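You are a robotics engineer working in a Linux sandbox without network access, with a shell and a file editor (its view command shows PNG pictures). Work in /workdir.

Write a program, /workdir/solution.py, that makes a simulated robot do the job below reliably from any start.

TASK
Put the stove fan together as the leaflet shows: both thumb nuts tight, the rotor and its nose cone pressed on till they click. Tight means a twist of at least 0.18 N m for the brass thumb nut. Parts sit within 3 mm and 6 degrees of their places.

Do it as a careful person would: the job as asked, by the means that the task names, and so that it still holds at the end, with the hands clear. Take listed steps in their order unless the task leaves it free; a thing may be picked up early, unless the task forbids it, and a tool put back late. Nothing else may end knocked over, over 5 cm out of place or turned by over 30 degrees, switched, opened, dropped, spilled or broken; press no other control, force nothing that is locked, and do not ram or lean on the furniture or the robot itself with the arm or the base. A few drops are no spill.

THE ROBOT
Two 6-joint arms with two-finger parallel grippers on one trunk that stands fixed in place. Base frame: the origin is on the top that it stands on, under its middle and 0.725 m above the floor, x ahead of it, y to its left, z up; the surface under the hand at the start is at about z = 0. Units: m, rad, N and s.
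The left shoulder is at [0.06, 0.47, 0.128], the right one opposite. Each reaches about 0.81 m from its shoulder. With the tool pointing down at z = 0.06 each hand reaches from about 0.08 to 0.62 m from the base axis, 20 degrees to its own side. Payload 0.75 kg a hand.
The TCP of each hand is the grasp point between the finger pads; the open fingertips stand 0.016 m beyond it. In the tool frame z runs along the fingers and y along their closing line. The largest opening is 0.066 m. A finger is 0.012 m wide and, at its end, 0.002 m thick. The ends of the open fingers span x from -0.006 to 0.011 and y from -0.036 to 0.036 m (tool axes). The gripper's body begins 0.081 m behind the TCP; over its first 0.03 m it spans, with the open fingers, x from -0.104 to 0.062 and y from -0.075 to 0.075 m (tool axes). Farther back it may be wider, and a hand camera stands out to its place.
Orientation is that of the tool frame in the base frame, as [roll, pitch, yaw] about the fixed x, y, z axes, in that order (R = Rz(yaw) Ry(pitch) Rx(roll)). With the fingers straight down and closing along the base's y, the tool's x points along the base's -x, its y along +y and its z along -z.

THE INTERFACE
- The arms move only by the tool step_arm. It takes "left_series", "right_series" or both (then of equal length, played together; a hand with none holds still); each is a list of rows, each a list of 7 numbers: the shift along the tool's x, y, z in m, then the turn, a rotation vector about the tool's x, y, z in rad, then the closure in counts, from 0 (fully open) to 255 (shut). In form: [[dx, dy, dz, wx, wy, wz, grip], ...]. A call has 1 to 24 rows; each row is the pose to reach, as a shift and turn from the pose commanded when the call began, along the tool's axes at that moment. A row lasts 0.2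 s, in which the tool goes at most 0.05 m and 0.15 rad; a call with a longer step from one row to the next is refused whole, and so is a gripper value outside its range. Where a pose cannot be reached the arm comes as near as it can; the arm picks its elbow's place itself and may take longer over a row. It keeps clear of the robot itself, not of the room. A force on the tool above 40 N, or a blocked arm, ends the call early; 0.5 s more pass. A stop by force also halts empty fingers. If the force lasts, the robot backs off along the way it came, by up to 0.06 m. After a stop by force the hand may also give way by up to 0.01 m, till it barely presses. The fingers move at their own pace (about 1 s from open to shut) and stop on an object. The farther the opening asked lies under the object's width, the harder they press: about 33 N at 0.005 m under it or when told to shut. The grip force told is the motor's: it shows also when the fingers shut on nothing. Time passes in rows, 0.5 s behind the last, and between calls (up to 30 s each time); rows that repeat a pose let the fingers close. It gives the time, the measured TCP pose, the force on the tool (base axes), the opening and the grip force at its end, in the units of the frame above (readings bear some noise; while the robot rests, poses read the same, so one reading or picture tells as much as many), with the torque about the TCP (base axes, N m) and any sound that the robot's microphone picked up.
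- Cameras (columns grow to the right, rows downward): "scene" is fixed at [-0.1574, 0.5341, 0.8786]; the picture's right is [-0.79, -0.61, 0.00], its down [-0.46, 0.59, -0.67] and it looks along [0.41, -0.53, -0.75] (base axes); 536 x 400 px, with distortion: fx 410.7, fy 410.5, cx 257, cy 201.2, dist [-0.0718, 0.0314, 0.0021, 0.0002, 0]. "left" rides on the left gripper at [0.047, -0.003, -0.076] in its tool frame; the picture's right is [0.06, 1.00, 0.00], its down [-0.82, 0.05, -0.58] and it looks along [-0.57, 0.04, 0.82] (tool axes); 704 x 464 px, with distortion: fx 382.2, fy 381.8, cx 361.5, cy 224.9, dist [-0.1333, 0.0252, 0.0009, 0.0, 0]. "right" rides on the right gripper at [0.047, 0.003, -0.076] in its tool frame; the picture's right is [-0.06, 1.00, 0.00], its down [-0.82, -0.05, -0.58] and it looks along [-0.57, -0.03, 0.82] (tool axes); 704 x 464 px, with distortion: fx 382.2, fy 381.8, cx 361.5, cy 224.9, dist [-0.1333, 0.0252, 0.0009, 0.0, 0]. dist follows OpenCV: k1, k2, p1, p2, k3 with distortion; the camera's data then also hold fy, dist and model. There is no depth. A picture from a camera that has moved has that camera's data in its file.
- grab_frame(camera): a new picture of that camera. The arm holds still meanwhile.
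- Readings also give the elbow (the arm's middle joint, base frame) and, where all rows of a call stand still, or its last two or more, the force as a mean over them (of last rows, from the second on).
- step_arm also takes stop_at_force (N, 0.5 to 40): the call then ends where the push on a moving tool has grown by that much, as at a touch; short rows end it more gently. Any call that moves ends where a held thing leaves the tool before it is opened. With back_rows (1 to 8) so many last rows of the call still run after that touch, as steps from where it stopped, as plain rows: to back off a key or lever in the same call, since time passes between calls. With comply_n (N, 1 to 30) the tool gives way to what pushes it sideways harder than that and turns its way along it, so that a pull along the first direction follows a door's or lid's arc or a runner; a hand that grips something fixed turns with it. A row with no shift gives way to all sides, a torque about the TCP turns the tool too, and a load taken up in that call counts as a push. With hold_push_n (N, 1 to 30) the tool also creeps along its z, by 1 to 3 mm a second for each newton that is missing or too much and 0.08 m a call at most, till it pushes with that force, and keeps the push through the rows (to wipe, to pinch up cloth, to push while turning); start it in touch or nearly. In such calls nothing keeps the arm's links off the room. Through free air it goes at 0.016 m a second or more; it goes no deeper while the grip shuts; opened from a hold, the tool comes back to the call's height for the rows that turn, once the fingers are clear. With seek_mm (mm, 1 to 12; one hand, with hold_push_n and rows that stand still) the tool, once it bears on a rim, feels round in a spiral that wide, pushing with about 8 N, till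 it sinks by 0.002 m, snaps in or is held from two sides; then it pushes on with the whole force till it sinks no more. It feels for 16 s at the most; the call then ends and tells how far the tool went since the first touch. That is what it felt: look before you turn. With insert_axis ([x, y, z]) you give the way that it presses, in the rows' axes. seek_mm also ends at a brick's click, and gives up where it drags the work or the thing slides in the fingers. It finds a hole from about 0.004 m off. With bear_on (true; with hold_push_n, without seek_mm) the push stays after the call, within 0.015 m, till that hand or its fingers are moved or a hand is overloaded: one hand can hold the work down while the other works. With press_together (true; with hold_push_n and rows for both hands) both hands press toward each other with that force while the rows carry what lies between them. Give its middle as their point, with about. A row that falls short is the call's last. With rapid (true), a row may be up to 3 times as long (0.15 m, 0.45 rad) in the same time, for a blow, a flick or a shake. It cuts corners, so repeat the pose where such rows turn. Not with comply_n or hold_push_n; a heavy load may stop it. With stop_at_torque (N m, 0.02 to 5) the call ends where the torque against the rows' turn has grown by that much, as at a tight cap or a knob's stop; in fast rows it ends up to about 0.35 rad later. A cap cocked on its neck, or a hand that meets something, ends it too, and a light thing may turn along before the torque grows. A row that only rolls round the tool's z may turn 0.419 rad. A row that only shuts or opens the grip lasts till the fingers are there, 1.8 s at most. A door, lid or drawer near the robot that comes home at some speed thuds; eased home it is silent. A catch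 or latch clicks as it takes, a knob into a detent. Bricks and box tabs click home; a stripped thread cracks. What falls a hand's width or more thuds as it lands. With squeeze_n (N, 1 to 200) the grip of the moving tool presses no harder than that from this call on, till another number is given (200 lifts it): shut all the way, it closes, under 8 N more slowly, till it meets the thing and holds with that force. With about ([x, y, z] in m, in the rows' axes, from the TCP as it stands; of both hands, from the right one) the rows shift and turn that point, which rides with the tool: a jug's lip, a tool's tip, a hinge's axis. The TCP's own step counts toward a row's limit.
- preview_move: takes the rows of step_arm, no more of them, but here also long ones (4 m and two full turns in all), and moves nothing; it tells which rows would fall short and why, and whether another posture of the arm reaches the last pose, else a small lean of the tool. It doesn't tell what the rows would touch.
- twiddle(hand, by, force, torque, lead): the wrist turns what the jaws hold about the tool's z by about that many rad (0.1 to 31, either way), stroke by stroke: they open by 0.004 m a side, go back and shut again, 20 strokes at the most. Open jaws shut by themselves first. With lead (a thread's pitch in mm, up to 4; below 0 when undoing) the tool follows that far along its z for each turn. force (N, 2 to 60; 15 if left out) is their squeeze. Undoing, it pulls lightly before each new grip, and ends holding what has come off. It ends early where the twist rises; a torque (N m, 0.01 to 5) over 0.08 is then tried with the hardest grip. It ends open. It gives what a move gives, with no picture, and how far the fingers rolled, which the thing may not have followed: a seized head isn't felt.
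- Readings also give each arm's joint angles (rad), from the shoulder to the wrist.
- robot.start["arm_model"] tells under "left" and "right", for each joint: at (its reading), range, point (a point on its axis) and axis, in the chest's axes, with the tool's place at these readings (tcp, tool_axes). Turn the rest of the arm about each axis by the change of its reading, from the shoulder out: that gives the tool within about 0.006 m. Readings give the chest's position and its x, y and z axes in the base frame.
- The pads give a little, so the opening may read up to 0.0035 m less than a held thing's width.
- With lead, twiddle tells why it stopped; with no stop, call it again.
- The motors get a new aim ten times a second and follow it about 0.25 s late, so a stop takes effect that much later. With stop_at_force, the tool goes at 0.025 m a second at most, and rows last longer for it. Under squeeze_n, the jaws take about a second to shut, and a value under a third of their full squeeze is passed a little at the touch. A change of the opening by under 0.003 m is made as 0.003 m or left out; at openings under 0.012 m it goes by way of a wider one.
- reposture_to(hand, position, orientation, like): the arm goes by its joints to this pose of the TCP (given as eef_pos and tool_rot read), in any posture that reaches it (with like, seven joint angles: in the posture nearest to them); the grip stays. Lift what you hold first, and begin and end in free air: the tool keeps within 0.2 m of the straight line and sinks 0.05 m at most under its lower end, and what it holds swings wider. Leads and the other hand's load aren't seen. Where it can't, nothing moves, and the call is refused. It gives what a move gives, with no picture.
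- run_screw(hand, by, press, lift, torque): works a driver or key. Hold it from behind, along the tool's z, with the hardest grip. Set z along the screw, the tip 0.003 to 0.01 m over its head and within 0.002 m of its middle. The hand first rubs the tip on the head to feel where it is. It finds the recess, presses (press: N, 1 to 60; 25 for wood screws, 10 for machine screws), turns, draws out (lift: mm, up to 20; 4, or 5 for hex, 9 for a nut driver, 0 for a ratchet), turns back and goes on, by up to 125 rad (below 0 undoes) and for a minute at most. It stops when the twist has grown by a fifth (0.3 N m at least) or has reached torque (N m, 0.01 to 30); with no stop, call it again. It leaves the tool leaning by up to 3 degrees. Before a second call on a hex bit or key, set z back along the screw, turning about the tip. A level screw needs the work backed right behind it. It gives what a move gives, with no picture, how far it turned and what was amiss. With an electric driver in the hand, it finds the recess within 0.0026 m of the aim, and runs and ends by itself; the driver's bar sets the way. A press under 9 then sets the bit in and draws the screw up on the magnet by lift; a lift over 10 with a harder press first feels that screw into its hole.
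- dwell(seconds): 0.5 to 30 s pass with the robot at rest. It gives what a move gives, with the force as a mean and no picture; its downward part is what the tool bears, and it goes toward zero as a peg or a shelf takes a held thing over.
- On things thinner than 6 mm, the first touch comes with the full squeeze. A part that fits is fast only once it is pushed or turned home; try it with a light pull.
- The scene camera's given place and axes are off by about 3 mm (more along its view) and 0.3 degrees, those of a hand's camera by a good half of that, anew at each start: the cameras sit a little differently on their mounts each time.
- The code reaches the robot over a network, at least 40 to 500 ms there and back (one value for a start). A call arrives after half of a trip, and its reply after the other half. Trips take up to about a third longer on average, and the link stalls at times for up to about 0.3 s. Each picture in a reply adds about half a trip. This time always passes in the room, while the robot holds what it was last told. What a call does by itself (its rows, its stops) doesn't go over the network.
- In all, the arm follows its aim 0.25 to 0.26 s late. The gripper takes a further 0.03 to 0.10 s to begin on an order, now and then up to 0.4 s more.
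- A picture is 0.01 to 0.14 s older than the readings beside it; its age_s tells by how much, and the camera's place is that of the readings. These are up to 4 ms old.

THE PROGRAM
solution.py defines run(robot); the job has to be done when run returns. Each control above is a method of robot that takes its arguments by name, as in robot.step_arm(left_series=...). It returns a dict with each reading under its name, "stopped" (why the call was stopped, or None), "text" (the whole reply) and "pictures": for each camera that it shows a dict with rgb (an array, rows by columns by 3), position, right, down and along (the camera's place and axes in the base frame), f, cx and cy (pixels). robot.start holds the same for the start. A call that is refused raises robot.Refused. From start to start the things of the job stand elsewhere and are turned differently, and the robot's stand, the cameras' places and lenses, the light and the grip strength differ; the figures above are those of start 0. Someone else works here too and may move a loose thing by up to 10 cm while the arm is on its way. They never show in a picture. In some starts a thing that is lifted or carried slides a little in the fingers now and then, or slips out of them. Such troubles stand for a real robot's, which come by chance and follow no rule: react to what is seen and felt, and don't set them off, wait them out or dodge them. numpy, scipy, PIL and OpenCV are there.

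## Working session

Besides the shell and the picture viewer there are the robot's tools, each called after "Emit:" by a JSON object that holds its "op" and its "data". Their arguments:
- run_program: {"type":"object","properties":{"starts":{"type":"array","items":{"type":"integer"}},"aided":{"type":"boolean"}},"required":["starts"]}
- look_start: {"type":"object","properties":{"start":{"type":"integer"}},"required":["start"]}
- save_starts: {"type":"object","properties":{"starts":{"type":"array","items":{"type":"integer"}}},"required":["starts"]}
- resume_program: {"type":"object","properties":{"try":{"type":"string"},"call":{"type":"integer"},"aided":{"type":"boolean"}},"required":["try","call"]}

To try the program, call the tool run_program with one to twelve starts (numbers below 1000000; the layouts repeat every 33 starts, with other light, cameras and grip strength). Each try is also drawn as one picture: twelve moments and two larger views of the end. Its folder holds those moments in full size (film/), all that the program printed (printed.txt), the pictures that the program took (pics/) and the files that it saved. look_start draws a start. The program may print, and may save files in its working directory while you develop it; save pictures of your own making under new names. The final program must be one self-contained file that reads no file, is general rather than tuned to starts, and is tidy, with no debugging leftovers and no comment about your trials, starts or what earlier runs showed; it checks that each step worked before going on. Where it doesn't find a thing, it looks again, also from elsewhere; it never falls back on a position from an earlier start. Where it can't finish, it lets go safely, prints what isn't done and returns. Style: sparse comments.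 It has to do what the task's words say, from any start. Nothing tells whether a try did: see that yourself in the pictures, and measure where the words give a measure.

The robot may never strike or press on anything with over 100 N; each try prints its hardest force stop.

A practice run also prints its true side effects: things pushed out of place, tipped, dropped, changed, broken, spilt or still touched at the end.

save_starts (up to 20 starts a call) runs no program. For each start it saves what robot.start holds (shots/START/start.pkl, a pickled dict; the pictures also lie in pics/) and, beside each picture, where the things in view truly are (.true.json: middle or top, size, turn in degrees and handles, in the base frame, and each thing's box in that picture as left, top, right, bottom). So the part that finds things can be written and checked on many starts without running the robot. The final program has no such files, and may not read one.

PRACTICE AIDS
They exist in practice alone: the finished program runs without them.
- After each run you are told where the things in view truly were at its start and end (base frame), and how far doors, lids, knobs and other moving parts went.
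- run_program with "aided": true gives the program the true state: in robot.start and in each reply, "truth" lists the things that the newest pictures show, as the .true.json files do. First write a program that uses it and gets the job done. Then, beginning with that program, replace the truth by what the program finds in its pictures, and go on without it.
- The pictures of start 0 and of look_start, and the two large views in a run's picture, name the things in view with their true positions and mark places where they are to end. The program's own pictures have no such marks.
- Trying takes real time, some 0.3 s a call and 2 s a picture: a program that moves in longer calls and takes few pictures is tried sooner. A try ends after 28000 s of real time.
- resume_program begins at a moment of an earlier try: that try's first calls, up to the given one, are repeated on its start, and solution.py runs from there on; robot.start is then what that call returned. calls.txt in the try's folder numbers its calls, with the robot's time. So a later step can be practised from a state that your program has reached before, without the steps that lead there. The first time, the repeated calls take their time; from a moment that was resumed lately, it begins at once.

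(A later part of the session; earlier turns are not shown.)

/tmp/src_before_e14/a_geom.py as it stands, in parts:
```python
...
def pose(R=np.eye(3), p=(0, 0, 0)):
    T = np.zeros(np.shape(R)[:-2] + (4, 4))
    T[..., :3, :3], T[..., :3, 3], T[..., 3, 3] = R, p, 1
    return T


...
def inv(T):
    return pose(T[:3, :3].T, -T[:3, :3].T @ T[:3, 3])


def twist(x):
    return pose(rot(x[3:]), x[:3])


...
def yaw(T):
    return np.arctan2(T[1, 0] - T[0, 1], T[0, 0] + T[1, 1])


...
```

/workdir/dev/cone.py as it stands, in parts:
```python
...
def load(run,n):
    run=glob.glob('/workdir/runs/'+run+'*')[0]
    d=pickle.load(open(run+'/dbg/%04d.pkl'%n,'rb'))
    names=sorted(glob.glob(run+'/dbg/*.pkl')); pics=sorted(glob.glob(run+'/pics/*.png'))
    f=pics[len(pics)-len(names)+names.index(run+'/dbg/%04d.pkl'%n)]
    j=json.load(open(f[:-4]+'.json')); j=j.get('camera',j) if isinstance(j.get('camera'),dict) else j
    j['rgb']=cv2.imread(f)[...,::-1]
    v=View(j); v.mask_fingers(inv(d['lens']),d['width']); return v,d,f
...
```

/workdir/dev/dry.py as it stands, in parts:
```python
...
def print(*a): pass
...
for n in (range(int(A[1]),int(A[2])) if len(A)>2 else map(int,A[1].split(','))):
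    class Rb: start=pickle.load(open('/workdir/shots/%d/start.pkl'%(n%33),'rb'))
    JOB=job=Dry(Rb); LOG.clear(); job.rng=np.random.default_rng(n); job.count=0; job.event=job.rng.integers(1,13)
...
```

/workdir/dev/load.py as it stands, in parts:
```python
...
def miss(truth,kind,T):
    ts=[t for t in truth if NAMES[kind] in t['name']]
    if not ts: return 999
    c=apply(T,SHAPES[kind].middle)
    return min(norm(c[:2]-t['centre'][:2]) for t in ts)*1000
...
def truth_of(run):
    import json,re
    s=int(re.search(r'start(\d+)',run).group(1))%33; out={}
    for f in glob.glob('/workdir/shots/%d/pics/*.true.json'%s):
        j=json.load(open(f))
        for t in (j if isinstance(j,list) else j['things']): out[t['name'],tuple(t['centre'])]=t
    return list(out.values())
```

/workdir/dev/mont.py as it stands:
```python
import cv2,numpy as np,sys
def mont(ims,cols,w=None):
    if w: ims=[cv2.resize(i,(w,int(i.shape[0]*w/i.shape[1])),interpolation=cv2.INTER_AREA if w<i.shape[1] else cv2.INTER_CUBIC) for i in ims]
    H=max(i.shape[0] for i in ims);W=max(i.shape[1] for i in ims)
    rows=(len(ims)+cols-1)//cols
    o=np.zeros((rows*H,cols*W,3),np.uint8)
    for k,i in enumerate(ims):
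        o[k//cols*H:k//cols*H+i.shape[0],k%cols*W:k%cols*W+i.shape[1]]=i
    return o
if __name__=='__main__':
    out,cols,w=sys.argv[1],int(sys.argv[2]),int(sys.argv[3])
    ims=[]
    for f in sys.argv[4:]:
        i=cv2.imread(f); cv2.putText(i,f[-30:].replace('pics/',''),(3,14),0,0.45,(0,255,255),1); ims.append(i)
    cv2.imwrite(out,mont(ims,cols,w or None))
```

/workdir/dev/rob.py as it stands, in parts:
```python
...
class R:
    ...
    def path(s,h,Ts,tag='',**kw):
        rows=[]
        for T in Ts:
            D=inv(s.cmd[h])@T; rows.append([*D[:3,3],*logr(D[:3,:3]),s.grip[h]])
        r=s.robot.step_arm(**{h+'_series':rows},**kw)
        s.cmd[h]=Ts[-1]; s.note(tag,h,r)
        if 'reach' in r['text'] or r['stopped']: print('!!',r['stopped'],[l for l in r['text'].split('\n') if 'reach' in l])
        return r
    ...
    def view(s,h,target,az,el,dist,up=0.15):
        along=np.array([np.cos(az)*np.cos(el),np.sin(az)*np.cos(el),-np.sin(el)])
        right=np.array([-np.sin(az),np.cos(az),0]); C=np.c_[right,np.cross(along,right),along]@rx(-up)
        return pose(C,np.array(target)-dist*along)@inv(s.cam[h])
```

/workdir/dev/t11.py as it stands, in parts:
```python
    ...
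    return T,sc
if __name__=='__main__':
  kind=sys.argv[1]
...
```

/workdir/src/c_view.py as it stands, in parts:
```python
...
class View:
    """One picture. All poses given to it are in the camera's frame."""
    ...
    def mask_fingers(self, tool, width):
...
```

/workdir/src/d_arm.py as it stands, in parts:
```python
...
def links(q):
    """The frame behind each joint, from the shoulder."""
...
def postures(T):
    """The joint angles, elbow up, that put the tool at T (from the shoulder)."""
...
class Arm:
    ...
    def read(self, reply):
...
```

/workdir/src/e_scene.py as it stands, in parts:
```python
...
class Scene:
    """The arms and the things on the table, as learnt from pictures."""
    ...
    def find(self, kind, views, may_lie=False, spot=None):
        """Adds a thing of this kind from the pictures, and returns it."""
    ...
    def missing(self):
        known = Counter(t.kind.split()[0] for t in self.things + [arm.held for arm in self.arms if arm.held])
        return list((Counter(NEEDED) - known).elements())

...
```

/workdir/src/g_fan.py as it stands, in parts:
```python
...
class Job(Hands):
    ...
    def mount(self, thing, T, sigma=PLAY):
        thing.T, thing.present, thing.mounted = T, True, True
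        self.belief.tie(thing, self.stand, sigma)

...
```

Emit:
{"op": "run_program", "data": {"starts": [843,949,1055,1161,1267,1373,1479]}}

```text
start 843: the program ran to its end; ended at 3485 s after 2067 calls; force stops 0; side effects: none; picture: runs/037_start843/film.png
truly, at the start (base frame, m): stove fan stand middle [0.443, -0.099, 0.087], turned 176.0 degrees; thermoelectric tile middle [0.143, 0.337, 0.016], turned -114.0 degrees; finned heat sink middle [0.248, 0.178, 0.028], turned 106.0 degrees; fan motor middle [0.355, 0.168, 0.014], turned -69.0 degrees; motor strap middle [0.284, 0.357, 0.009], turned -69.0 degrees; steel spacer middle [0.321, 0.266, 0.007], turned 107.0 degrees; steel spacer middle [0.281, -0.236, 0.007], turned -169.0 degrees; brass thumb nut middle [0.458, -0.273, 0.008], turned 96.0 degrees; brass thumb nut middle [0.33, -0.365, 0.008], turned 164.0 degrees; three-vaned rotor middle [0.067, -0.191, 0.016], turned -83.0 degrees; nose cone middle [0.273, -0.016, 0.01], turned 144.0 degrees; leaflet middle [0.543, 0.277, 0.118], turned -91.0 degrees; tile rest middle [0.143, 0.337, 0.007], turned -114.0 degrees
truly, at the end (base frame, m): stove fan stand middle [0.189, -0.026, 0.087], turned -1.0 degrees; thermoelectric tile middle [0.19, -0.026, 0.11], turned 89.0 degrees; finned heat sink middle [0.189, -0.027, 0.14], turned 179.0 degrees; fan motor middle [0.189, -0.04, 0.147], turned -1.0 degrees; motor strap middle [0.189, -0.026, 0.155], turned 179.0 degrees; steel spacer middle [0.154, -0.026, 0.157], turned 154.0 degrees; steel spacer middle [0.226, -0.026, 0.157], turned 110.0 degrees; brass thumb nut middle [0.153, -0.026, 0.172], turned 147.0 degrees; brass thumb nut middle [0.225, -0.026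, 0.172], turned 171.0 degrees; three-vaned rotor middle [0.184, -0.07, 0.158], turned -1.0 degrees; nose cone middle [0.188, -0.089, 0.146], turned -1.0 degrees; fountain cover middle [0.245, -0.62, 0.013], turned -90.0 degrees; tile rest middle [0.143, 0.337, 0.007], turned -114.0 degrees; leaflet middle [0.543, 0.277, 0.118], turned -91.0 degrees; new fountain filter middle [0.06, -0.7, 0.014], turned -90.0 degrees
Trouble while finding the stand: the nut is nowhere to be seen
Trouble while finding the nut: the nut is nowhere to be seen
Trouble while finding the nut: the nut is nowhere to be seen
Trouble while setting up the stand: the cone cannot be reached by the fingers
Trouble while fitting the tile: the tile is cocked in its pocket
Trouble while fitting the tile: the tile is cocked in its pocket
Trouble while fitting the tile: the tile is cocked in its pocket
Trouble while fitting the sink: the sink does not go in
Trouble while pressing the cone on: the cone is not where it was
The stove fan is put together: rotor and cone clicked, and the thumb nuts bore 0.33 and 0.33 N m at the wrist.

start 949: the program ran to its end; ended at 2410 s after 1207 calls; force stops 0; side effects: none; picture: runs/037_start949/film.png
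truly, at the start (base frame, m): stove fan stand middle [0.31, -0.083, 0.087], turned -142.0 degrees; thermoelectric tile middle [0.248, 0.329, 0.016], turned -89.0 degrees; finned heat sink middle [0.229, 0.077, 0.028], turned 7.0 degrees; fan motor middle [0.394, 0.215, 0.014], turned -93.0 degrees; motor strap middle [0.36, 0.327, 0.009], turned 50.0 degrees; steel spacer middle [0.251, -0.414, 0.007], turned -118.0 degrees; brass thumb nut middle [0.318, -0.343, 0.008], turned -167.0 degrees; brass thumb nut middle [0.082, -0.264, 0.008], turned -125.0 degrees; three-vaned rotor middle [0.48, -0.265, 0.016], turned -93.0 degrees; nose cone middle [0.198, -0.461, 0.01], turned -40.0 degrees; fountain cover middle [0.245, -0.62, 0.013], turned -90.0 degrees; tile rest middle [0.248, 0.329, 0.007], turned -89.0 degrees; leaflet middle [0.581, 0.195, 0.118], turned -89.0 degrees
truly, at the end (base frame, m): stove fan stand middle [0.192, -0.015, 0.087], turned -6.0 degrees; thermoelectric tile middle [0.192, -0.016, 0.11], turned -96.0 degrees; finned heat sink middle [0.192, -0.016, 0.14], turned -6.0 degrees; fan motor middle [0.19, -0.03, 0.147], turned -6.0 degrees; motor strap middle [0.192, -0.016, 0.155], turned -6.0 degrees; steel spacer middle [0.228, -0.02, 0.157], turned 51.0 degrees; steel spacer middle [0.157, -0.012, 0.157], turned -119.0 degrees; brass thumb nut middle [0.228, -0.019, 0.172], turned -177.0 degrees; brass thumb nut middle [0.156, -0.012, 0.172], turned 68.0 degrees; three-vaned rotor middle [0.178, -0.058, 0.137], turned 175.0 degrees; nose cone middle [0.185, -0.079, 0.146], turned 174.0 degrees; tile rest middle [0.248, 0.329, 0.007], turned -89.0 degrees; fountain cover middle [0.245, -0.62, 0.013], turned -90.0 degrees; new fountain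 filter middle [0.06, -0.7, 0.014], turned -90.0 degrees
Trouble while pressing the cone on: the cone is not where it was
The stove fan is put together: rotor and cone clicked, and the thumb nuts bore 0.33 and 0.40 N m at the wrist.

start 1055: the program ran to its end; ended at 1848 s after 1092 calls; force stops 0; side effects: none; picture: runs/037_start1055/film.png
truly, at the start (base frame, m): stove fan stand middle [0.24, -0.041, 0.087], turned 159.0 degrees; thermoelectric tile middle [0.188, 0.34, 0.016], turned -107.0 degrees; finned heat sink middle [0.122, 0.232, 0.028], turned 175.0 degrees; fan motor middle [0.268, 0.14, 0.014], turned -71.0 degrees; motor strap middle [0.141, 0.116, 0.009], turned -54.0 degrees; steel spacer middle [0.348, 0.058, 0.007], turned 82.0 degrees; steel spacer middle [0.232, -0.247, 0.007], turned 170.0 degrees; brass thumb nut middle [0.267, -0.455, 0.008], turned 99.0 degrees; brass thumb nut middle [0.254, -0.32, 0.008], turned 26.0 degrees; three-vaned rotor middle [0.384, -0.412, 0.016], turned -13.0 degrees; nose cone middle [0.234, -0.17, 0.01], turned -90.0 degrees; leaflet middle [0.562, 0.138, 0.118], turned -94.0 degrees; tile rest middle [0.188, 0.34, 0.007], turned -107.0 degrees
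truly, at the end (base frame, m): stove fan stand middle [0.186, -0.012, 0.087], turned -4.0 degrees; thermoelectric tile middle [0.187, -0.013, 0.11], turned -94.0 degrees; finned heat sink middle [0.187, -0.013, 0.14], turned 176.0 degrees; fan motor middle [0.185, -0.026, 0.147], turned -5.0 degrees; motor strap middle [0.187, -0.013, 0.155], turned 176.0 degrees; steel spacer middle [0.151, -0.01, 0.157], turned 16.0 degrees; steel spacer middle [0.223, -0.015, 0.157], turned 74.0 degrees; brass thumb nut middle [0.151, -0.009, 0.172], turned 173.0 degrees; brass thumb nut middle [0.222, -0.015, 0.172], turned 21.0 degrees; three-vaned rotor middle [0.195, -0.057, 0.144], turned 169.0 degrees; nose cone middle [0.181, -0.075, 0.146], turned 174.0 degrees; fountain cover middle [0.245, -0.62, 0.013], turned -90.0 degrees; tile rest middle [0.188, 0.34, 0.007], turned -107.0 degrees; new fountain filter middle [0.06, -0.7, 0.014], turned -90.0 degrees
The stove fan is put together: rotor and cone clicked, and the thumb nuts bore 0.32 and 0.35 N m at the wrist.

start 1161: the program ran to its end; ended at 1948 s after 1242 calls; force stops 0; side effects: none; picture: runs/037_start1161/film.png
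truly, at the start (base frame, m): stove fan stand middle [0.194, 0.029, 0.087], turned -1.0 degrees; thermoelectric tile middle [0.171, 0.328, 0.016], turned -86.0 degrees; finned heat sink middle [0.246, 0.181, 0.028], turned 49.0 degrees; fan motor middle [0.371, 0.105, 0.014], turned -91.0 degrees; steel spacer middle [0.312, 0.058, 0.007], turned 27.0 degrees; brass thumb nut middle [0.329, -0.438, 0.008], turned -50.0 degrees; brass thumb nut middle [0.499, -0.12, 0.008], turned -135.0 degrees; three-vaned rotor middle [0.351, -0.213, 0.016], turned -167.0 degrees; nose cone middle [0.577, -0.173, 0.01], turned -59.0 degrees; leaflet middle [0.561, 0.182, 0.118], turned -88.0 degrees; tile rest middle [0.171, 0.328, 0.007], turned -86.0 degrees
truly, at the end (base frame, m): stove fan stand middle [0.176, -0.013, 0.087], turned -2.0 degrees; thermoelectric tile middle [0.177, -0.013, 0.11], turned -92.0 degrees; finned heat sink middle [0.176, -0.014, 0.14], turned 178.0 degrees; fan motor middle [0.175, -0.028, 0.147], turned -2.0 degrees; motor strap middle [0.176, -0.014, 0.155], turned -2.0 degrees; steel spacer middle [0.141, -0.013, 0.157], turned 19.0 degrees; steel spacer middle [0.212, -0.015, 0.157], turned 167.0 degrees; brass thumb nut middle [0.212, -0.014, 0.172], turned -3.0 degrees; brass thumb nut middle [0.14, -0.012, 0.172], turned 29.0 degrees; three-vaned rotor middle [0.17, -0.057, 0.159], turned -3.0 degrees; fountain cover middle [0.245, -0.62, 0.013], turned -90.0 degrees; tile rest middle [0.171, 0.327, 0.007], turned -86.0 degrees; new fountain filter middle [0.06, -0.7, 0.014], turned -90.0 degrees
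Trouble while fitting the tile: the tile is cocked in its pocket
The stove fan is put together: rotor and cone clicked, and the thumb nuts bore 0.32 and 0.33 N m at the wrist.

start 1267: the program ran to its end; ended at 1709 s after 1078 calls; force stops 0; side effects: none; picture: runs/037_start1267/film.png
truly, at the start (base frame, m): stove fan stand middle [0.262, -0.015, 0.087], turned -139.0 degrees; thermoelectric tile middle [0.378, 0.282, 0.016], turned -117.0 degrees; finned heat sink middle [0.206, 0.215, 0.028], turned -3.0 degrees; motor strap middle [0.226, 0.398, 0.009], turned -125.0 degrees; steel spacer middle [0.44, -0.115, 0.007], turned 39.0 degrees; steel spacer middle [0.407, -0.304, 0.007], turned 100.0 degrees; brass thumb nut middle [0.572, -0.185, 0.008], turned 175.0 degrees; brass thumb nut middle [0.45, -0.286, 0.008], turned 144.0 degrees; three-vaned rotor middle [0.248, -0.256, 0.016], turned 81.0 degrees; nose cone middle [0.29, -0.425, 0.01], turned -111.0 degrees; leaflet middle [0.572, 0.164, 0.118], turned -87.0 degrees; tile rest middle [0.378, 0.282, 0.007], turned -117.0 degrees
truly, at the end (base frame, m): stove fan stand middle [0.192, -0.009, 0.087], turned -2.0 degrees; thermoelectric tile middle [0.192, -0.009, 0.11], turned -92.0 degrees; finned heat sink middle [0.192, -0.01, 0.14], turned -2.0 degrees; fan motor middle [0.192, -0.023, 0.147], turned -1.0 degrees; motor strap middle [0.192, -0.009, 0.155], turned 178.0 degrees; steel spacer middle [0.228, -0.011, 0.157], turned -25.0 degrees; steel spacer middle [0.157, -0.008, 0.157], turned 65.0 degrees; brass thumb nut middle [0.156, -0.007, 0.172], turned 68.0 degrees; brass thumb nut middle [0.228, -0.01, 0.172], turned 126.0 degrees; three-vaned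 rotor middle [0.204, -0.053, 0.143], turned 174.0 degrees; nose cone middle [0.191, -0.072, 0.146], turned -178.0 degrees; fountain cover middle [0.245, -0.62, 0.013], turned -90.0 degrees; tile rest middle [0.378, 0.282, 0.007], turned -117.0 degrees
The stove fan is put together: rotor and cone clicked, and the thumb nuts bore 0.32 and 0.35 N m at the wrist.

start 1373: the program ran to its end; ended at 1937 s after 1121 calls; force stops 0; side effects: none; picture: runs/037_start1373/film.png
truly, at the start (base frame, m): stove fan stand middle [0.302, -0.092, 0.087], turned 52.0 degrees; thermoelectric tile middle [0.243, 0.247, 0.016], turned -120.0 degrees; finned heat sink middle [0.2, 0.114, 0.028], turned -134.0 degrees; fan motor middle [0.327, 0.152, 0.014], turned -90.0 degrees; motor strap middle [0.159, 0.342, 0.009], turned -35.0 degrees; steel spacer middle [0.328, -0.282, 0.007], turned 62.0 degrees; steel spacer middle [0.326, -0.23, 0.007], turned 134.0 degrees; brass thumb nut middle [0.13, -0.127, 0.008], turned 177.0 degrees; brass thumb nut middle [0.232, -0.429, 0.008], turned -63.0 degrees; three-vaned rotor middle [0.224, -0.317, 0.016], turned 95.0 degrees; nose cone middle [0.357, -0.517, 0.01], turned 86.0 degrees; tile rest middle [0.243, 0.247, 0.007], turned -120.0 degrees
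truly, at the end (base frame, m): stove fan stand middle [0.185, -0.013, 0.087], turned -9.0 degrees; thermoelectric tile middle [0.185, -0.014, 0.11], turned -98.0 degrees; finned heat sink middle [0.185, -0.014, 0.14], turned -9.0 degrees; fan motor middle [0.182, -0.027, 0.147], turned -8.0 degrees; motor strap middle [0.185, -0.014, 0.155], turned -9.0 degrees; steel spacer middle [0.15, -0.008, 0.157], turned 60.0 degrees; steel spacer middle [0.22, -0.019, 0.157], turned 58.0 degrees; brass thumb nut middle [0.22, -0.019, 0.172], turned -42.0 degrees; brass thumb nut middle [0.149, -0.008, 0.172], turned 40.0 degrees; three-vaned rotor middle [0.191, -0.058, 0.143], turned 167.0 degrees; nose cone middle [0.175, -0.076, 0.146], turned -7.0 degrees; fountain cover middle [0.195, -0.67, 0.013], turned -90.0 degrees; tile rest middle [0.243, 0.246, 0.007], turned -120.0 degrees
The stove fan is put together: rotor and cone clicked, and the thumb nuts bore 0.34 and 0.34 N m at the wrist.

start 1479: the program ran to its end; ended at 1954 s after 1058 calls; force stops 0; side effects: none; picture: runs/037_start1479/film.png
truly, at the start (base frame, m): stove fan stand middle [0.25, -0.065, 0.087], turned -123.0 degrees; thermoelectric tile middle [0.308, 0.344, 0.016], turned -122.0 degrees; finned heat sink middle [0.272, 0.176, 0.028], turned 84.0 degrees; fan motor middle [0.389, 0.221, 0.014], turned -66.0 degrees; motor strap middle [0.398, 0.349, 0.009], turned -87.0 degrees; steel spacer middle [0.371, -0.009, 0.007], turned 0.0 degrees; brass thumb nut middle [0.206, -0.228, 0.008], turned 179.0 degrees; brass thumb nut middle [0.054, -0.285, 0.008], turned 140.0 degrees; three-vaned rotor middle [0.357, -0.376, 0.016], turned -81.0 degrees; nose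 cone middle [0.426, -0.204, 0.01], turned -37.0 degrees; leaflet middle [0.571, 0.227, 0.118], turned -89.0 degrees; tile rest middle [0.308, 0.344, 0.007], turned -122.0 degrees
truly, at the end (base frame, m): stove fan stand middle [0.193, -0.017, 0.087], turned -2.0 degrees; thermoelectric tile middle [0.194, -0.017, 0.11], turned -93.0 degrees; finned heat sink middle [0.194, -0.018, 0.14], turned 178.0 degrees; fan motor middle [0.193, -0.031, 0.147], turned -3.0 degrees; motor strap middle [0.194, -0.017, 0.155], turned 178.0 degrees; steel spacer middle [0.158, -0.016, 0.157], turned -31.0 degrees; steel spacer middle [0.23, -0.019, 0.157], turned -115.0 degrees; brass thumb nut middle [0.229, -0.018, 0.172], turned 120.0 degrees; brass thumb nut middle [0.157, -0.016, 0.172], turned 144.0 degrees; three-vaned rotor middle [0.183, -0.06, 0.137], turned 178.0 degrees; nose cone middle [0.191, -0.08, 0.146], turned 178.0 degrees; tile rest middle [0.308, 0.344, 0.007], turned -122.0 degrees; fountain cover middle [0.245, -0.62, 0.013], turned -90.0 degrees; new fountain filter middle [0.06, -0.7, 0.014], turned -90.0 degrees; leaflet middle [0.571, 0.227, 0.118], turned -89.0 degrees
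The stove fan is put together: rotor and cone clicked, and the thumb nuts bore 0.33 and 0.33 N m at the wrist.
```

```bash
cd /workdir; cmp solution.py dev/final_v1.py && echo same; ls view | head -40; ls runs/037_start1161/pics | grep png | tail -4; ls runs/037_start843/pics | grep png | tail -3; ls runs/037_start843/pics | grep -c png
```

```text
same
m1.png
m2.png
m3.png
m4.png
954_right.png
989_left.png
991_left.png
992_right.png
990_left.png
996_left.png
998_left.png
525
```

View /workdir/runs/037_start843/film.png

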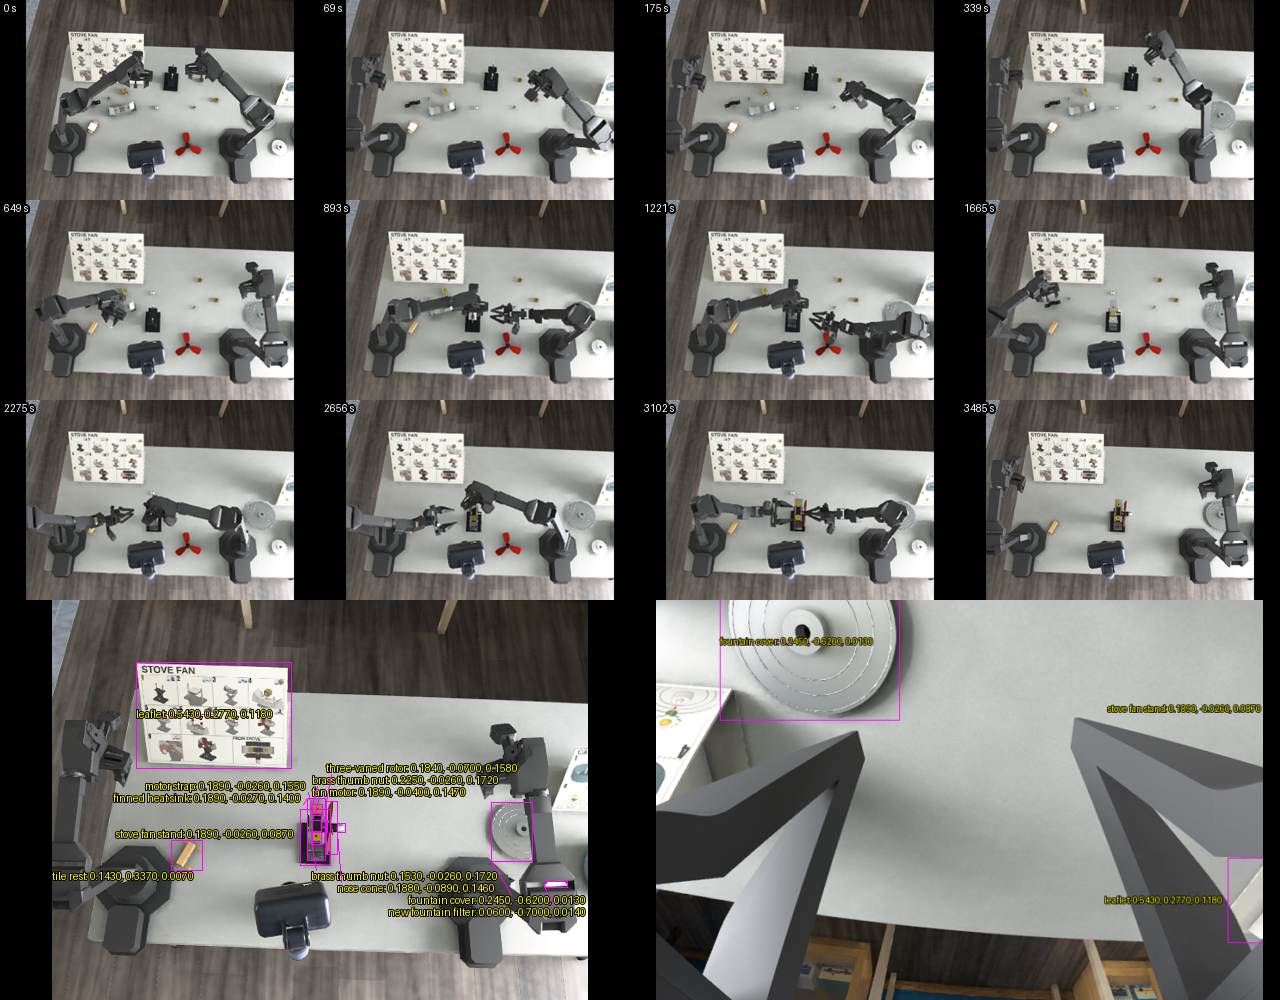

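```bash
cd /workdir; python - <<'EOF'
import cv2,glob,numpy as np,os
def pics(r,side=''): return sorted(glob.glob(f'runs/{r}/pics/*{side}.png'),key=lambda p:int(os.path.basename(p).split('_')[0]))
a=pics('037_start1161','right')[-1]
b=pics('037_start843','right')
sel=[a,b[1],b[2],b[3]]
print(sel)
ims=[cv2.resize(cv2.imread(p)[::-1,::-1],(600,396)) for p in sel]
cv2.imwrite('view/m5.png',np.vstack([np.hstack(ims[:2]),np.hstack(ims[2:])]))
EOF
```

```text
['runs/037_start1161/pics/1299_right.png', 'runs/037_start843/pics/042_right.png', 'runs/037_start843/pics/045_right.png', 'runs/037_start843/pics/049_right.png']
```

View /workdir/view/m5.png

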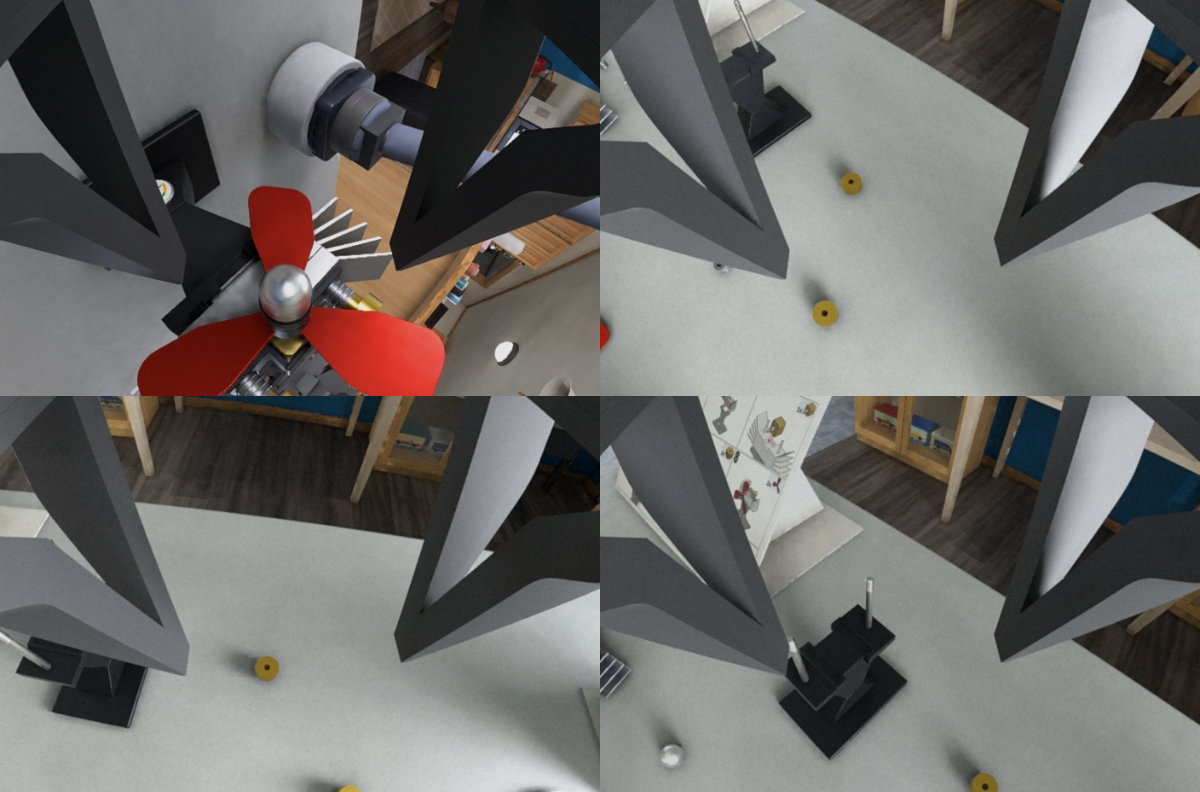

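Emit:
{"op": "save_starts", "data": {"starts": [843]}}

```text
shots/843: start.pkl, pics/000_scene.true.json, pics/000_right.true.json, pics/000_left.true.json
```

```bash
cd /workdir/dev; cat load.py; cat t16.py; cat ../runs/037_start843/pics/042_right.json; ls ../runs/037_start843/pics | grep png | sort -n | head -26 | tr '\n' ' '
```

```text
import pickle,time,sys,glob,os
sys.path.insert(0,'/workdir/dev')
from mont import mont
def DBG(*a):
    if a[0]=='view': a[1].rgb=a[2]['rgb']
for f in sorted(glob.glob('/workdir/src/[a-h]_*.py')): exec(compile(open(f).read(),f,'exec'))
np.set_printoptions(precision=1,suppress=True,linewidth=200)
def draw(view,items,size=None,pad=25,gamma=0.7,zoom=1):
    pts=[view.outline(sh,T,[o for o in items if o[1] is not T])[1] for sh,T in items]
    a=np.vstack(pts); h,w=view.rgb.shape[:2]
    if len(a)==0 or not size: a=np.array([[0,0],[w,h]])
    x0,y0=np.maximum(a.min(0)-pad,0).astype(int); x1,y1=np.minimum(a.max(0)+pad,[w,h]).astype(int)
    if size: zoom=size/max(x1-x0,y1-y0)
    im=cv2.resize(((view.rgb[y0:y1,x0:x1,::-1]/255.)**gamma*255).astype(np.uint8),None,fx=zoom,fy=zoom,interpolation=cv2.INTER_CUBIC)
    for p,col in zip(pts,[(0,255,0),(0,0,255),(255,128,0),(255,0,255),(0,255,255)]*5):
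        for u in p: cv2.circle(im,tuple(np.rint(((u-[x0,y0]+.5)*zoom-.5)*16).astype(int)),10,col,-1,cv2.LINE_AA,4)
    return np.ascontiguousarray(im[::-1,::-1])
NAMES={'stand':'stand','rotor':'rotor','tile on rest':'tile rest','rest':'tile rest','tile':'electric tile','leaflet':'leaflet','sink':'sink','motor':'fan motor','strap':'strap','nut':'nut','spacer':'spacer','cone':'cone'}
def miss(truth,kind,T):
    ts=[t for t in truth if NAMES[kind] in t['name']]
    if not ts: return 999
    c=apply(T,SHAPES[kind].middle)
    return min(norm(c[:2]-t['centre'][:2]) for t in ts)*1000
def survey(run):
    st,vs=pickle.load(open(run+'/survey.pkl','rb'))
    class Rb: start=st
    sc=Scene(Rb); views=[]
    for d in vs:
        v=View(d['pic']); v.arm=getattr(sc,d['arm']); v.q=d['q']; v.arm.mount=d['mount']; v.mask_fingers(inv(d['mount']),d['width']); views.append(v)
    return st,sc,views
def survey(run,name='survey42.pkl',start=None):
    st,vs=pickle.load(open(run+'/'+name,'rb'))
    class Rb: start=st
    sc=Job(Rb); views=[]
    for d in vs:
        v=View(d['pic']); v.arm=getattr(sc,d['arm']); v.q=d['q']; v.arm.mount=d['mount']; v.mask_fingers(inv(d['mount']),d['width']); views.append(v)
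    return st,sc,views
def truth_of(run):
    import json,re
    s=int(re.search(r'start(\d+)',run).group(1))%33; out={}
    for f in glob.glob('/workdir/shots/%d/pics/*.true.json'%s):
        j=json.load(open(f))
        for t in (j if isinstance(j,list) else j['things']): out[t['name'],tuple(t['centre'])]=t
    return list(out.values())
exec(open('/workdir/dev/load.py').read())
W=float(sys.argv[1]); SHAPES['spacer']=Shape([lathe([(7.5,0),(7.5,13.7)])],[ring(3.5,z,n=16) for z in (0,13.7)],1.0,W)
res={}
for run in sorted(glob.glob('/workdir/runs/028*')+glob.glob('/workdir/runs/03[1-9]*')):
    if not os.path.exists(run+'/survey62.pkl'): continue
    truth=truth_of(run); c=[]
    def DBG(tag,*a):
        if tag=='cand': c.append((a[0],miss(truth,a[0],a[1]),a[2],a[3]))
    st,sc,views=survey(run,'survey62.pkl')
    for k in sc.missing():
        c.clear(); t=sc.find(k,views)
        res.setdefault(k,[]).append((run[-10:].lstrip('_'),max([s for _,m,s,w in c if m<30],default=0),max([(s,w) for _,m,s,w in c if m>=30],default=(0,0)),t and miss(truth,k,t.T)))
import resource; print(len(res['nut'])//2,'surveys',resource.getrusage(0).ru_maxrss//1000,'MB')
for k,r in res.items():
    if k=='leaflet' or (W!=1 and k!='spacer'): continue
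    print(k,'true low',['%.2f'%x[1] for x in sorted(r,key=lambda x:x[1])[:7]],'false high',['%.2f/%.1f'%x[2] for x in sorted(r,key=lambda x:-x[2][0])[:5]],'missed',[(x[0],x[3] and round(x[3])) for x in r if not x[3] or x[3]>30])
{"position": [0.3549, -0.4483, 0.3642], "right": [-0.6293, 0.7703, 0.1036], "down": [0.7275, 0.5369, 0.4271], "along": [0.2733, 0.3442, -0.8983], "f": 382.2, "cx": 361.5, "cy": 224.9, "fy": 381.8, "dist": [-0.1333, 0.0252, 0.0009, 0.0, 0], "model": "radial", "age_s": 0.035}000_left.png 000_right.png 000_scene.png 006_left.png 009_left.png 013_left.png 017_left.png 020_left.png 024_left.png 027_left.png 031_left.png 034_left.png 038_left.png 042_right.png 045_right.png 049_right.png 053_right.png 056_right.png 060_right.png 063_right.png 067_right.png 070_right.png 074_right.png 083_left.png 086_left.png 090_left.png 
```

```bash
cd /workdir/dev; export OMP_NUM_THREADS=1 OPENBLAS_NUM_THREADS=1; cat > t17.py <<'EOF'
exec(open('/workdir/dev/load.py').read())
import json,re
def replay(run,first=0,count=20,sc=None):
    n=int(re.search(r'start(\d+)',run).group(1))
    class Rb: start=pickle.load(open('/workdir/shots/%d/start.pkl'%n,'rb'))
    sc=sc or Job(Rb); views=[]
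    def cam(arm,p): return inv(arm.shoulder)@pose(Rotation.from_matrix(np.c_[p['right'],p['down'],p['along']]).as_matrix(),p['position'])
    for arm in sc.arms:
        if arm.mount is None: arm.mount=inv(links(arm.q)[5])@cam(arm,Rb.start['pictures'][arm.name])
    fs=sorted([f for f in glob.glob(run+'/pics/*t.png') if '/000_' not in f],key=lambda p:int(os.path.basename(p).split('_')[0]))[first:first+count]
    for f in fs:
        p=json.load(open(f[:-3]+'json')); p['rgb']=cv2.imread(f)[...,::-1].copy(); arm=sc.left if 'left' in f else sc.right
        v=View(p); v.arm=arm; v.q=min(postures(cam(arm,p)@inv(arm.mount)),key=lambda q:abs(q[3])); v.mask_fingers(inv(arm.mount),0.066); v.name=os.path.basename(f); views.append(v)
    return sc,views
if __name__=='__main__':
    run='/workdir/runs/037_start843'; truth=truth_of(run); c=[]
    sc,views=replay(run)
    def DBG(tag,*a):
        if tag=='cand': c.append('%.0f:%.2f'%(miss(truth,a[0],a[1]),a[2]))
    for k in sc.missing():
        c.clear(); t=sc.find(k,views)
        print(k,t and (t.T[:2,3]*1e3,round(np.degrees(yaw(t.T)))),c,'| R',sc.right.error[:6]*1e3)
    print('L',sc.left.error[:6]*1e3)
EOF
python t17.py
```

```text
stand (array([ 451.9, -111.7]), 176) ['16:0.71', '8:0.64', '275:0.24', '254:0.27', '423:0.26'] | R [ 15.4  -2.4 -15.5 -78.8 -29.2 -51.9]
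rotor (array([  61.5, -198.9]), 6) ['10:0.82'] | R [ 15.8  -1.  -11.4 -78.1 -34.5 -52.3]
tile (array([158.2, 331.9]), 65) ['17:0.77', '302:0.23', '328:0.21', '722:0.17', '700:0.20'] | R [ 14.   -1.5 -10.9 -78.2 -34.8 -52.3]
leaflet (array([558.7, 263.8]), -91) ['21:0.76', '443:0.26', '11:0.69', '21:0.36', '213:0.22'] | R [ 13.6  -1.  -10.1 -78.2 -34.5 -52.4]
sink (array([262.6, 171.8]), 106) ['18:0.52', '16:0.72', '135:0.13', '160:0.21', '539:0.12'] | R [ 12.7  -1.  -12.4 -78.2 -33.  -53.3]
motor (array([381.5, 165.1]), -68) ['16:0.71', '24:0.48', '36:0.47', '40:0.56', '468:0.28'] | R [ 12.8  -1.8 -11.2 -78.6 -34.8 -52.9]
strap (array([300.3, 350.3]), 110) ['18:0.80', '145:0.18', '160:0.41', '129:0.25', '669:0.26'] | R [ 12.   -1.9 -11.8 -78.9 -35.1 -52.8]
nut (array([ 468.7, -285.5]), 0) ['14:0.80', '16:0.83', '270:0.28'] | R [ 11.4  -1.5  -8.6 -79.2 -40.3 -52. ]
nut (array([ 339.6, -375.7]), 0) ['14:0.80', '290:0.26', '271:0.29'] | R [ 10.9  -1.1  -8.6 -79.2 -40.5 -52.3]
spacer (array([ 291.6, -246.5]), 0) ['15:0.79', '19:0.74', '229:0.27', '300:0.28', '208:0.34'] | R [ 11.3  -1.3  -8.  -79.3 -41.3 -52.3]
spacer (array([337.1, 256.1]), 0) ['19:0.74', '229:0.28', '300:0.27', '162:0.31', '162:0.28'] | R [ 11.3  -1.3  -7.7 -79.4 -41.6 -52.2]
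cone (array([285.7, -26.6]), 0) ['17:0.50', '14:0.37', '561:0.00', '399:0.44', '221:0.26'] | R [ 11.9  -1.2  -7.3 -79.3 -42.1 -52.2]
L [ -2.6   2.2   0.2 -32.6  18.8  31.8]
```

```bash
cd /workdir/dev; export OMP_NUM_THREADS=1 OPENBLAS_NUM_THREADS=1; cat > t18.py <<'EOF'
exec(open('/workdir/dev/t17.py').read().split("if __name__")[0])
run='/workdir/runs/037_start843'; truth=truth_of(run); c=[]
for seed in range(int(sys.argv[1]),int(sys.argv[2])):
    def DBG(*a): pass
    sc,views=replay(run); rng=np.random.default_rng(seed)
    for v in views: v.q=v.q+rng.normal(0,4e-4,6)
    for a in sc.arms: a.mount=a.mount@twist(rng.normal(0,1,6)*np.repeat([1e-4,7e-4],3))
    def DBG(tag,*a):
        if tag=='cand': c.append((a[2],miss(truth,a[0],a[1])))
    out=[]
    for k in sc.missing():
        c.clear(); t=sc.find(k,views); out.append('%s %s %.2f'%(k[:4],t and round(miss(truth,k,t.T)),max(c)[0] if c else 0))
    print(seed,' '.join(out),sc.right.error[:6]*1e3,flush=True)
EOF
(timeout 550 python t18.py 0 5 > /tmp/a.txt & timeout 550 python t18.py 5 10 > /tmp/b.txt; wait); cat /tmp/a.txt /tmp/b.txt
```

```text
0 stan 9 0.58 roto 11 0.44 tile 5 0.72 leaf 12 0.77 sink 3 0.66 moto 3 0.69 stra 4 0.73 nut 5 0.75 nut 3 0.53 spac 4 0.68 spac 4 0.68 cone 4 0.41 [ 26.   13.5  -9.1 -77.4 -42.5 -50.4]
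1 stan 4 0.64 roto 7 0.59 tile 6 0.73 leaf 13 0.77 sink 7 0.67 moto 8 0.64 stra 5 0.74 nut 6 0.80 nut 4 0.57 spac 5 0.69 spac 5 0.59 cone 6 0.48 [ 28.4  11.7 -19.9 -79.8 -31.7 -52. ]
2 stan 16 0.67 roto 8 0.71 tile 12 0.74 leaf 19 0.77 sink 10 0.71 moto 12 0.66 stra 12 0.80 nut 14 0.81 nut 11 0.68 spac 12 0.74 spac 14 0.74 cone 14 0.44 [ 12.    8.6 -17.8 -77.6 -32.1 -53.2]
3 stan 20 0.68 roto 9 0.72 tile 17 0.77 leaf 22 0.76 sink 16 0.72 moto 16 0.71 stra 18 0.80 nut 17 0.83 nut 15 0.80 spac 16 0.78 spac 20 0.74 cone 18 0.50 [ 12.5  -4.3  -0.8 -79.4 -48.8 -51.3]
4 stan 12 0.55 roto 10 0.48 tile 5 0.69 leaf 12 0.77 sink 6 0.64 moto 6 0.68 stra 6 0.72 nut 10 0.64 nut None 0.48 spac 7 0.66 spac 8 0.64 cone None 0.43 [ 33.6  -3.5 -15.2 -74.1 -24.7 -43.8]
5 stan 16 0.63 roto 7 0.48 tile 9 0.74 leaf 16 0.76 sink 10 0.71 moto 12 0.62 stra 11 0.79 nut 14 0.79 nut 11 0.65 spac 14 0.74 spac 10 0.61 cone 12 0.48 [  7.6  10.7 -27.5 -76.7 -29.1 -55.3]
6 stan 18 0.68 roto 12 0.81 tile 18 0.77 leaf 24 0.77 sink 18 0.72 moto 19 0.67 stra 20 0.80 nut 19 0.82 nut 17 0.80 spac 18 0.78 spac 21 0.74 cone 19 0.50 [ 10.1  -2.8  -6.6 -78.9 -43.1 -53.1]
7 stan 8 0.55 roto 4 0.45 tile 10 0.70 leaf 13 0.76 sink 9 0.64 moto 8 0.59 stra 10 0.73 nut 6 0.64 nut None 0.50 spac 9 0.67 spac 6 0.66 cone 9 0.33 [ 32.7  16.6  -6.4 -74.2 -39.4 -46.2]
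8 stan 8 0.65 roto 10 0.53 tile 9 0.72 leaf 14 0.77 sink 10 0.66 moto 10 0.64 stra 7 0.76 nut 7 0.79 nut 8 0.59 spac 7 0.71 spac 8 0.62 cone 9 0.48 [ 29.6  10.7 -20.2 -79.5 -31.9 -53.2]
9 stan 9 0.58 roto 12 0.45 tile 3 0.69 leaf 10 0.75 sink 2 0.65 moto 3 0.61 stra 1 0.73 nut 6 0.75 nut 4 0.52 spac 5 0.67 spac 2 0.67 cone 5 0.38 [ 32.8   4.6  -0.5 -79.7 -48.2 -46.7]
```

```bash
cd /workdir/dev; export OMP_NUM_THREADS=1 OPENBLAS_NUM_THREADS=1; cat > t19.py <<'EOF'
exec(open('/workdir/dev/t17.py').read().split("if __name__")[0])
run='/workdir/runs/037_start843'; truth=truth_of(run)
old=Scene.sight; L=[]
def sight(s,view,thing,*a):
    r=old(s,view,thing,*a)
    if r[1]: L.append('%s%s %.2f/%.1f'%(view.name[4],view.name[1:3],*r))
    return r
Scene.sight=sight
for seed in (4,7,3):
    def DBG(*a): pass
    sc,views=replay(run); rng=np.random.default_rng(seed)
    for v in views: v.q=v.q+rng.normal(0,4e-4,6)
    for a in sc.arms: a.mount=a.mount@twist(rng.normal(0,1,6)*np.repeat([1e-4,7e-4],3))
    def DBG(tag,*a):
        if tag=='cand':
            if a[2]>0.4: print(seed,'%.2f'%a[2],' '.join(L))
            L.clear()
    sc.find('stand',views)
EOF
python t19.py
```

```text
4 0.50 r56 0.61/1.0 r53 0.56/0.7 r60 0.63/0.4 r49 0.56/1.0 r63 0.35/0.3 r45 0.31/0.4 r67 0.13/0.9 r42 0.18/0.7 r70 0.29/0.8 l31 0.86/0.4 l27 0.77/0.9 l20 0.75/0.8 l17 0.83/0.5 l13 0.92/0.2
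4 0.55 r49 0.64/1.0 r45 0.61/0.5 r53 0.64/0.7 r42 0.53/0.6 r56 0.31/1.0 r60 0.44/0.5 r63 0.27/0.4 r67 0.38/0.9 r70 0.60/0.8 l31 0.85/0.4 l27 0.77/0.9 l20 0.74/0.7 l17 0.82/0.5 l13 0.92/0.2
7 0.50 r56 0.61/1.0 r53 0.58/0.7 r60 0.31/0.4 r49 0.57/1.0 r63 0.26/0.2 r45 0.32/0.4 r67 0.28/1.0 r42 0.19/0.8 r70 0.34/0.7 l31 0.85/0.3 l27 0.77/0.9 l20 0.75/0.7 l17 0.83/0.5 l13 0.92/0.2
7 0.55 r49 0.64/1.0 r45 0.61/0.5 r53 0.64/0.7 r42 0.53/0.6 r56 0.31/1.0 r60 0.45/0.5 r63 0.41/0.4 r67 0.35/0.9 r70 0.61/0.8 l31 0.84/0.4 l27 0.77/0.9 l20 0.74/0.7 l17 0.83/0.5 l13 0.92/0.2
3 0.64 r49 0.64/1.0 r45 0.62/0.5 r53 0.64/0.7 r42 0.59/0.6 r56 0.65/1.0 r60 0.67/0.4 r63 0.66/0.4 r67 0.62/0.9 r70 0.60/0.8 l31 0.84/0.4 l27 0.77/0.9 l20 0.74/0.7 l17 0.82/0.5 l13 0.92/0.2
3 0.68 r56 0.72/1.0 r53 0.70/0.7 r60 0.83/0.5 r49 0.65/1.0 r63 0.73/0.4 r45 0.65/0.5 r67 0.75/1.0 r42 0.55/0.5 r70 0.55/0.8 l31 0.82/0.3 l27 0.77/0.9 l20 0.74/0.7 l17 0.81/0.5 l13 0.92/0.2
```

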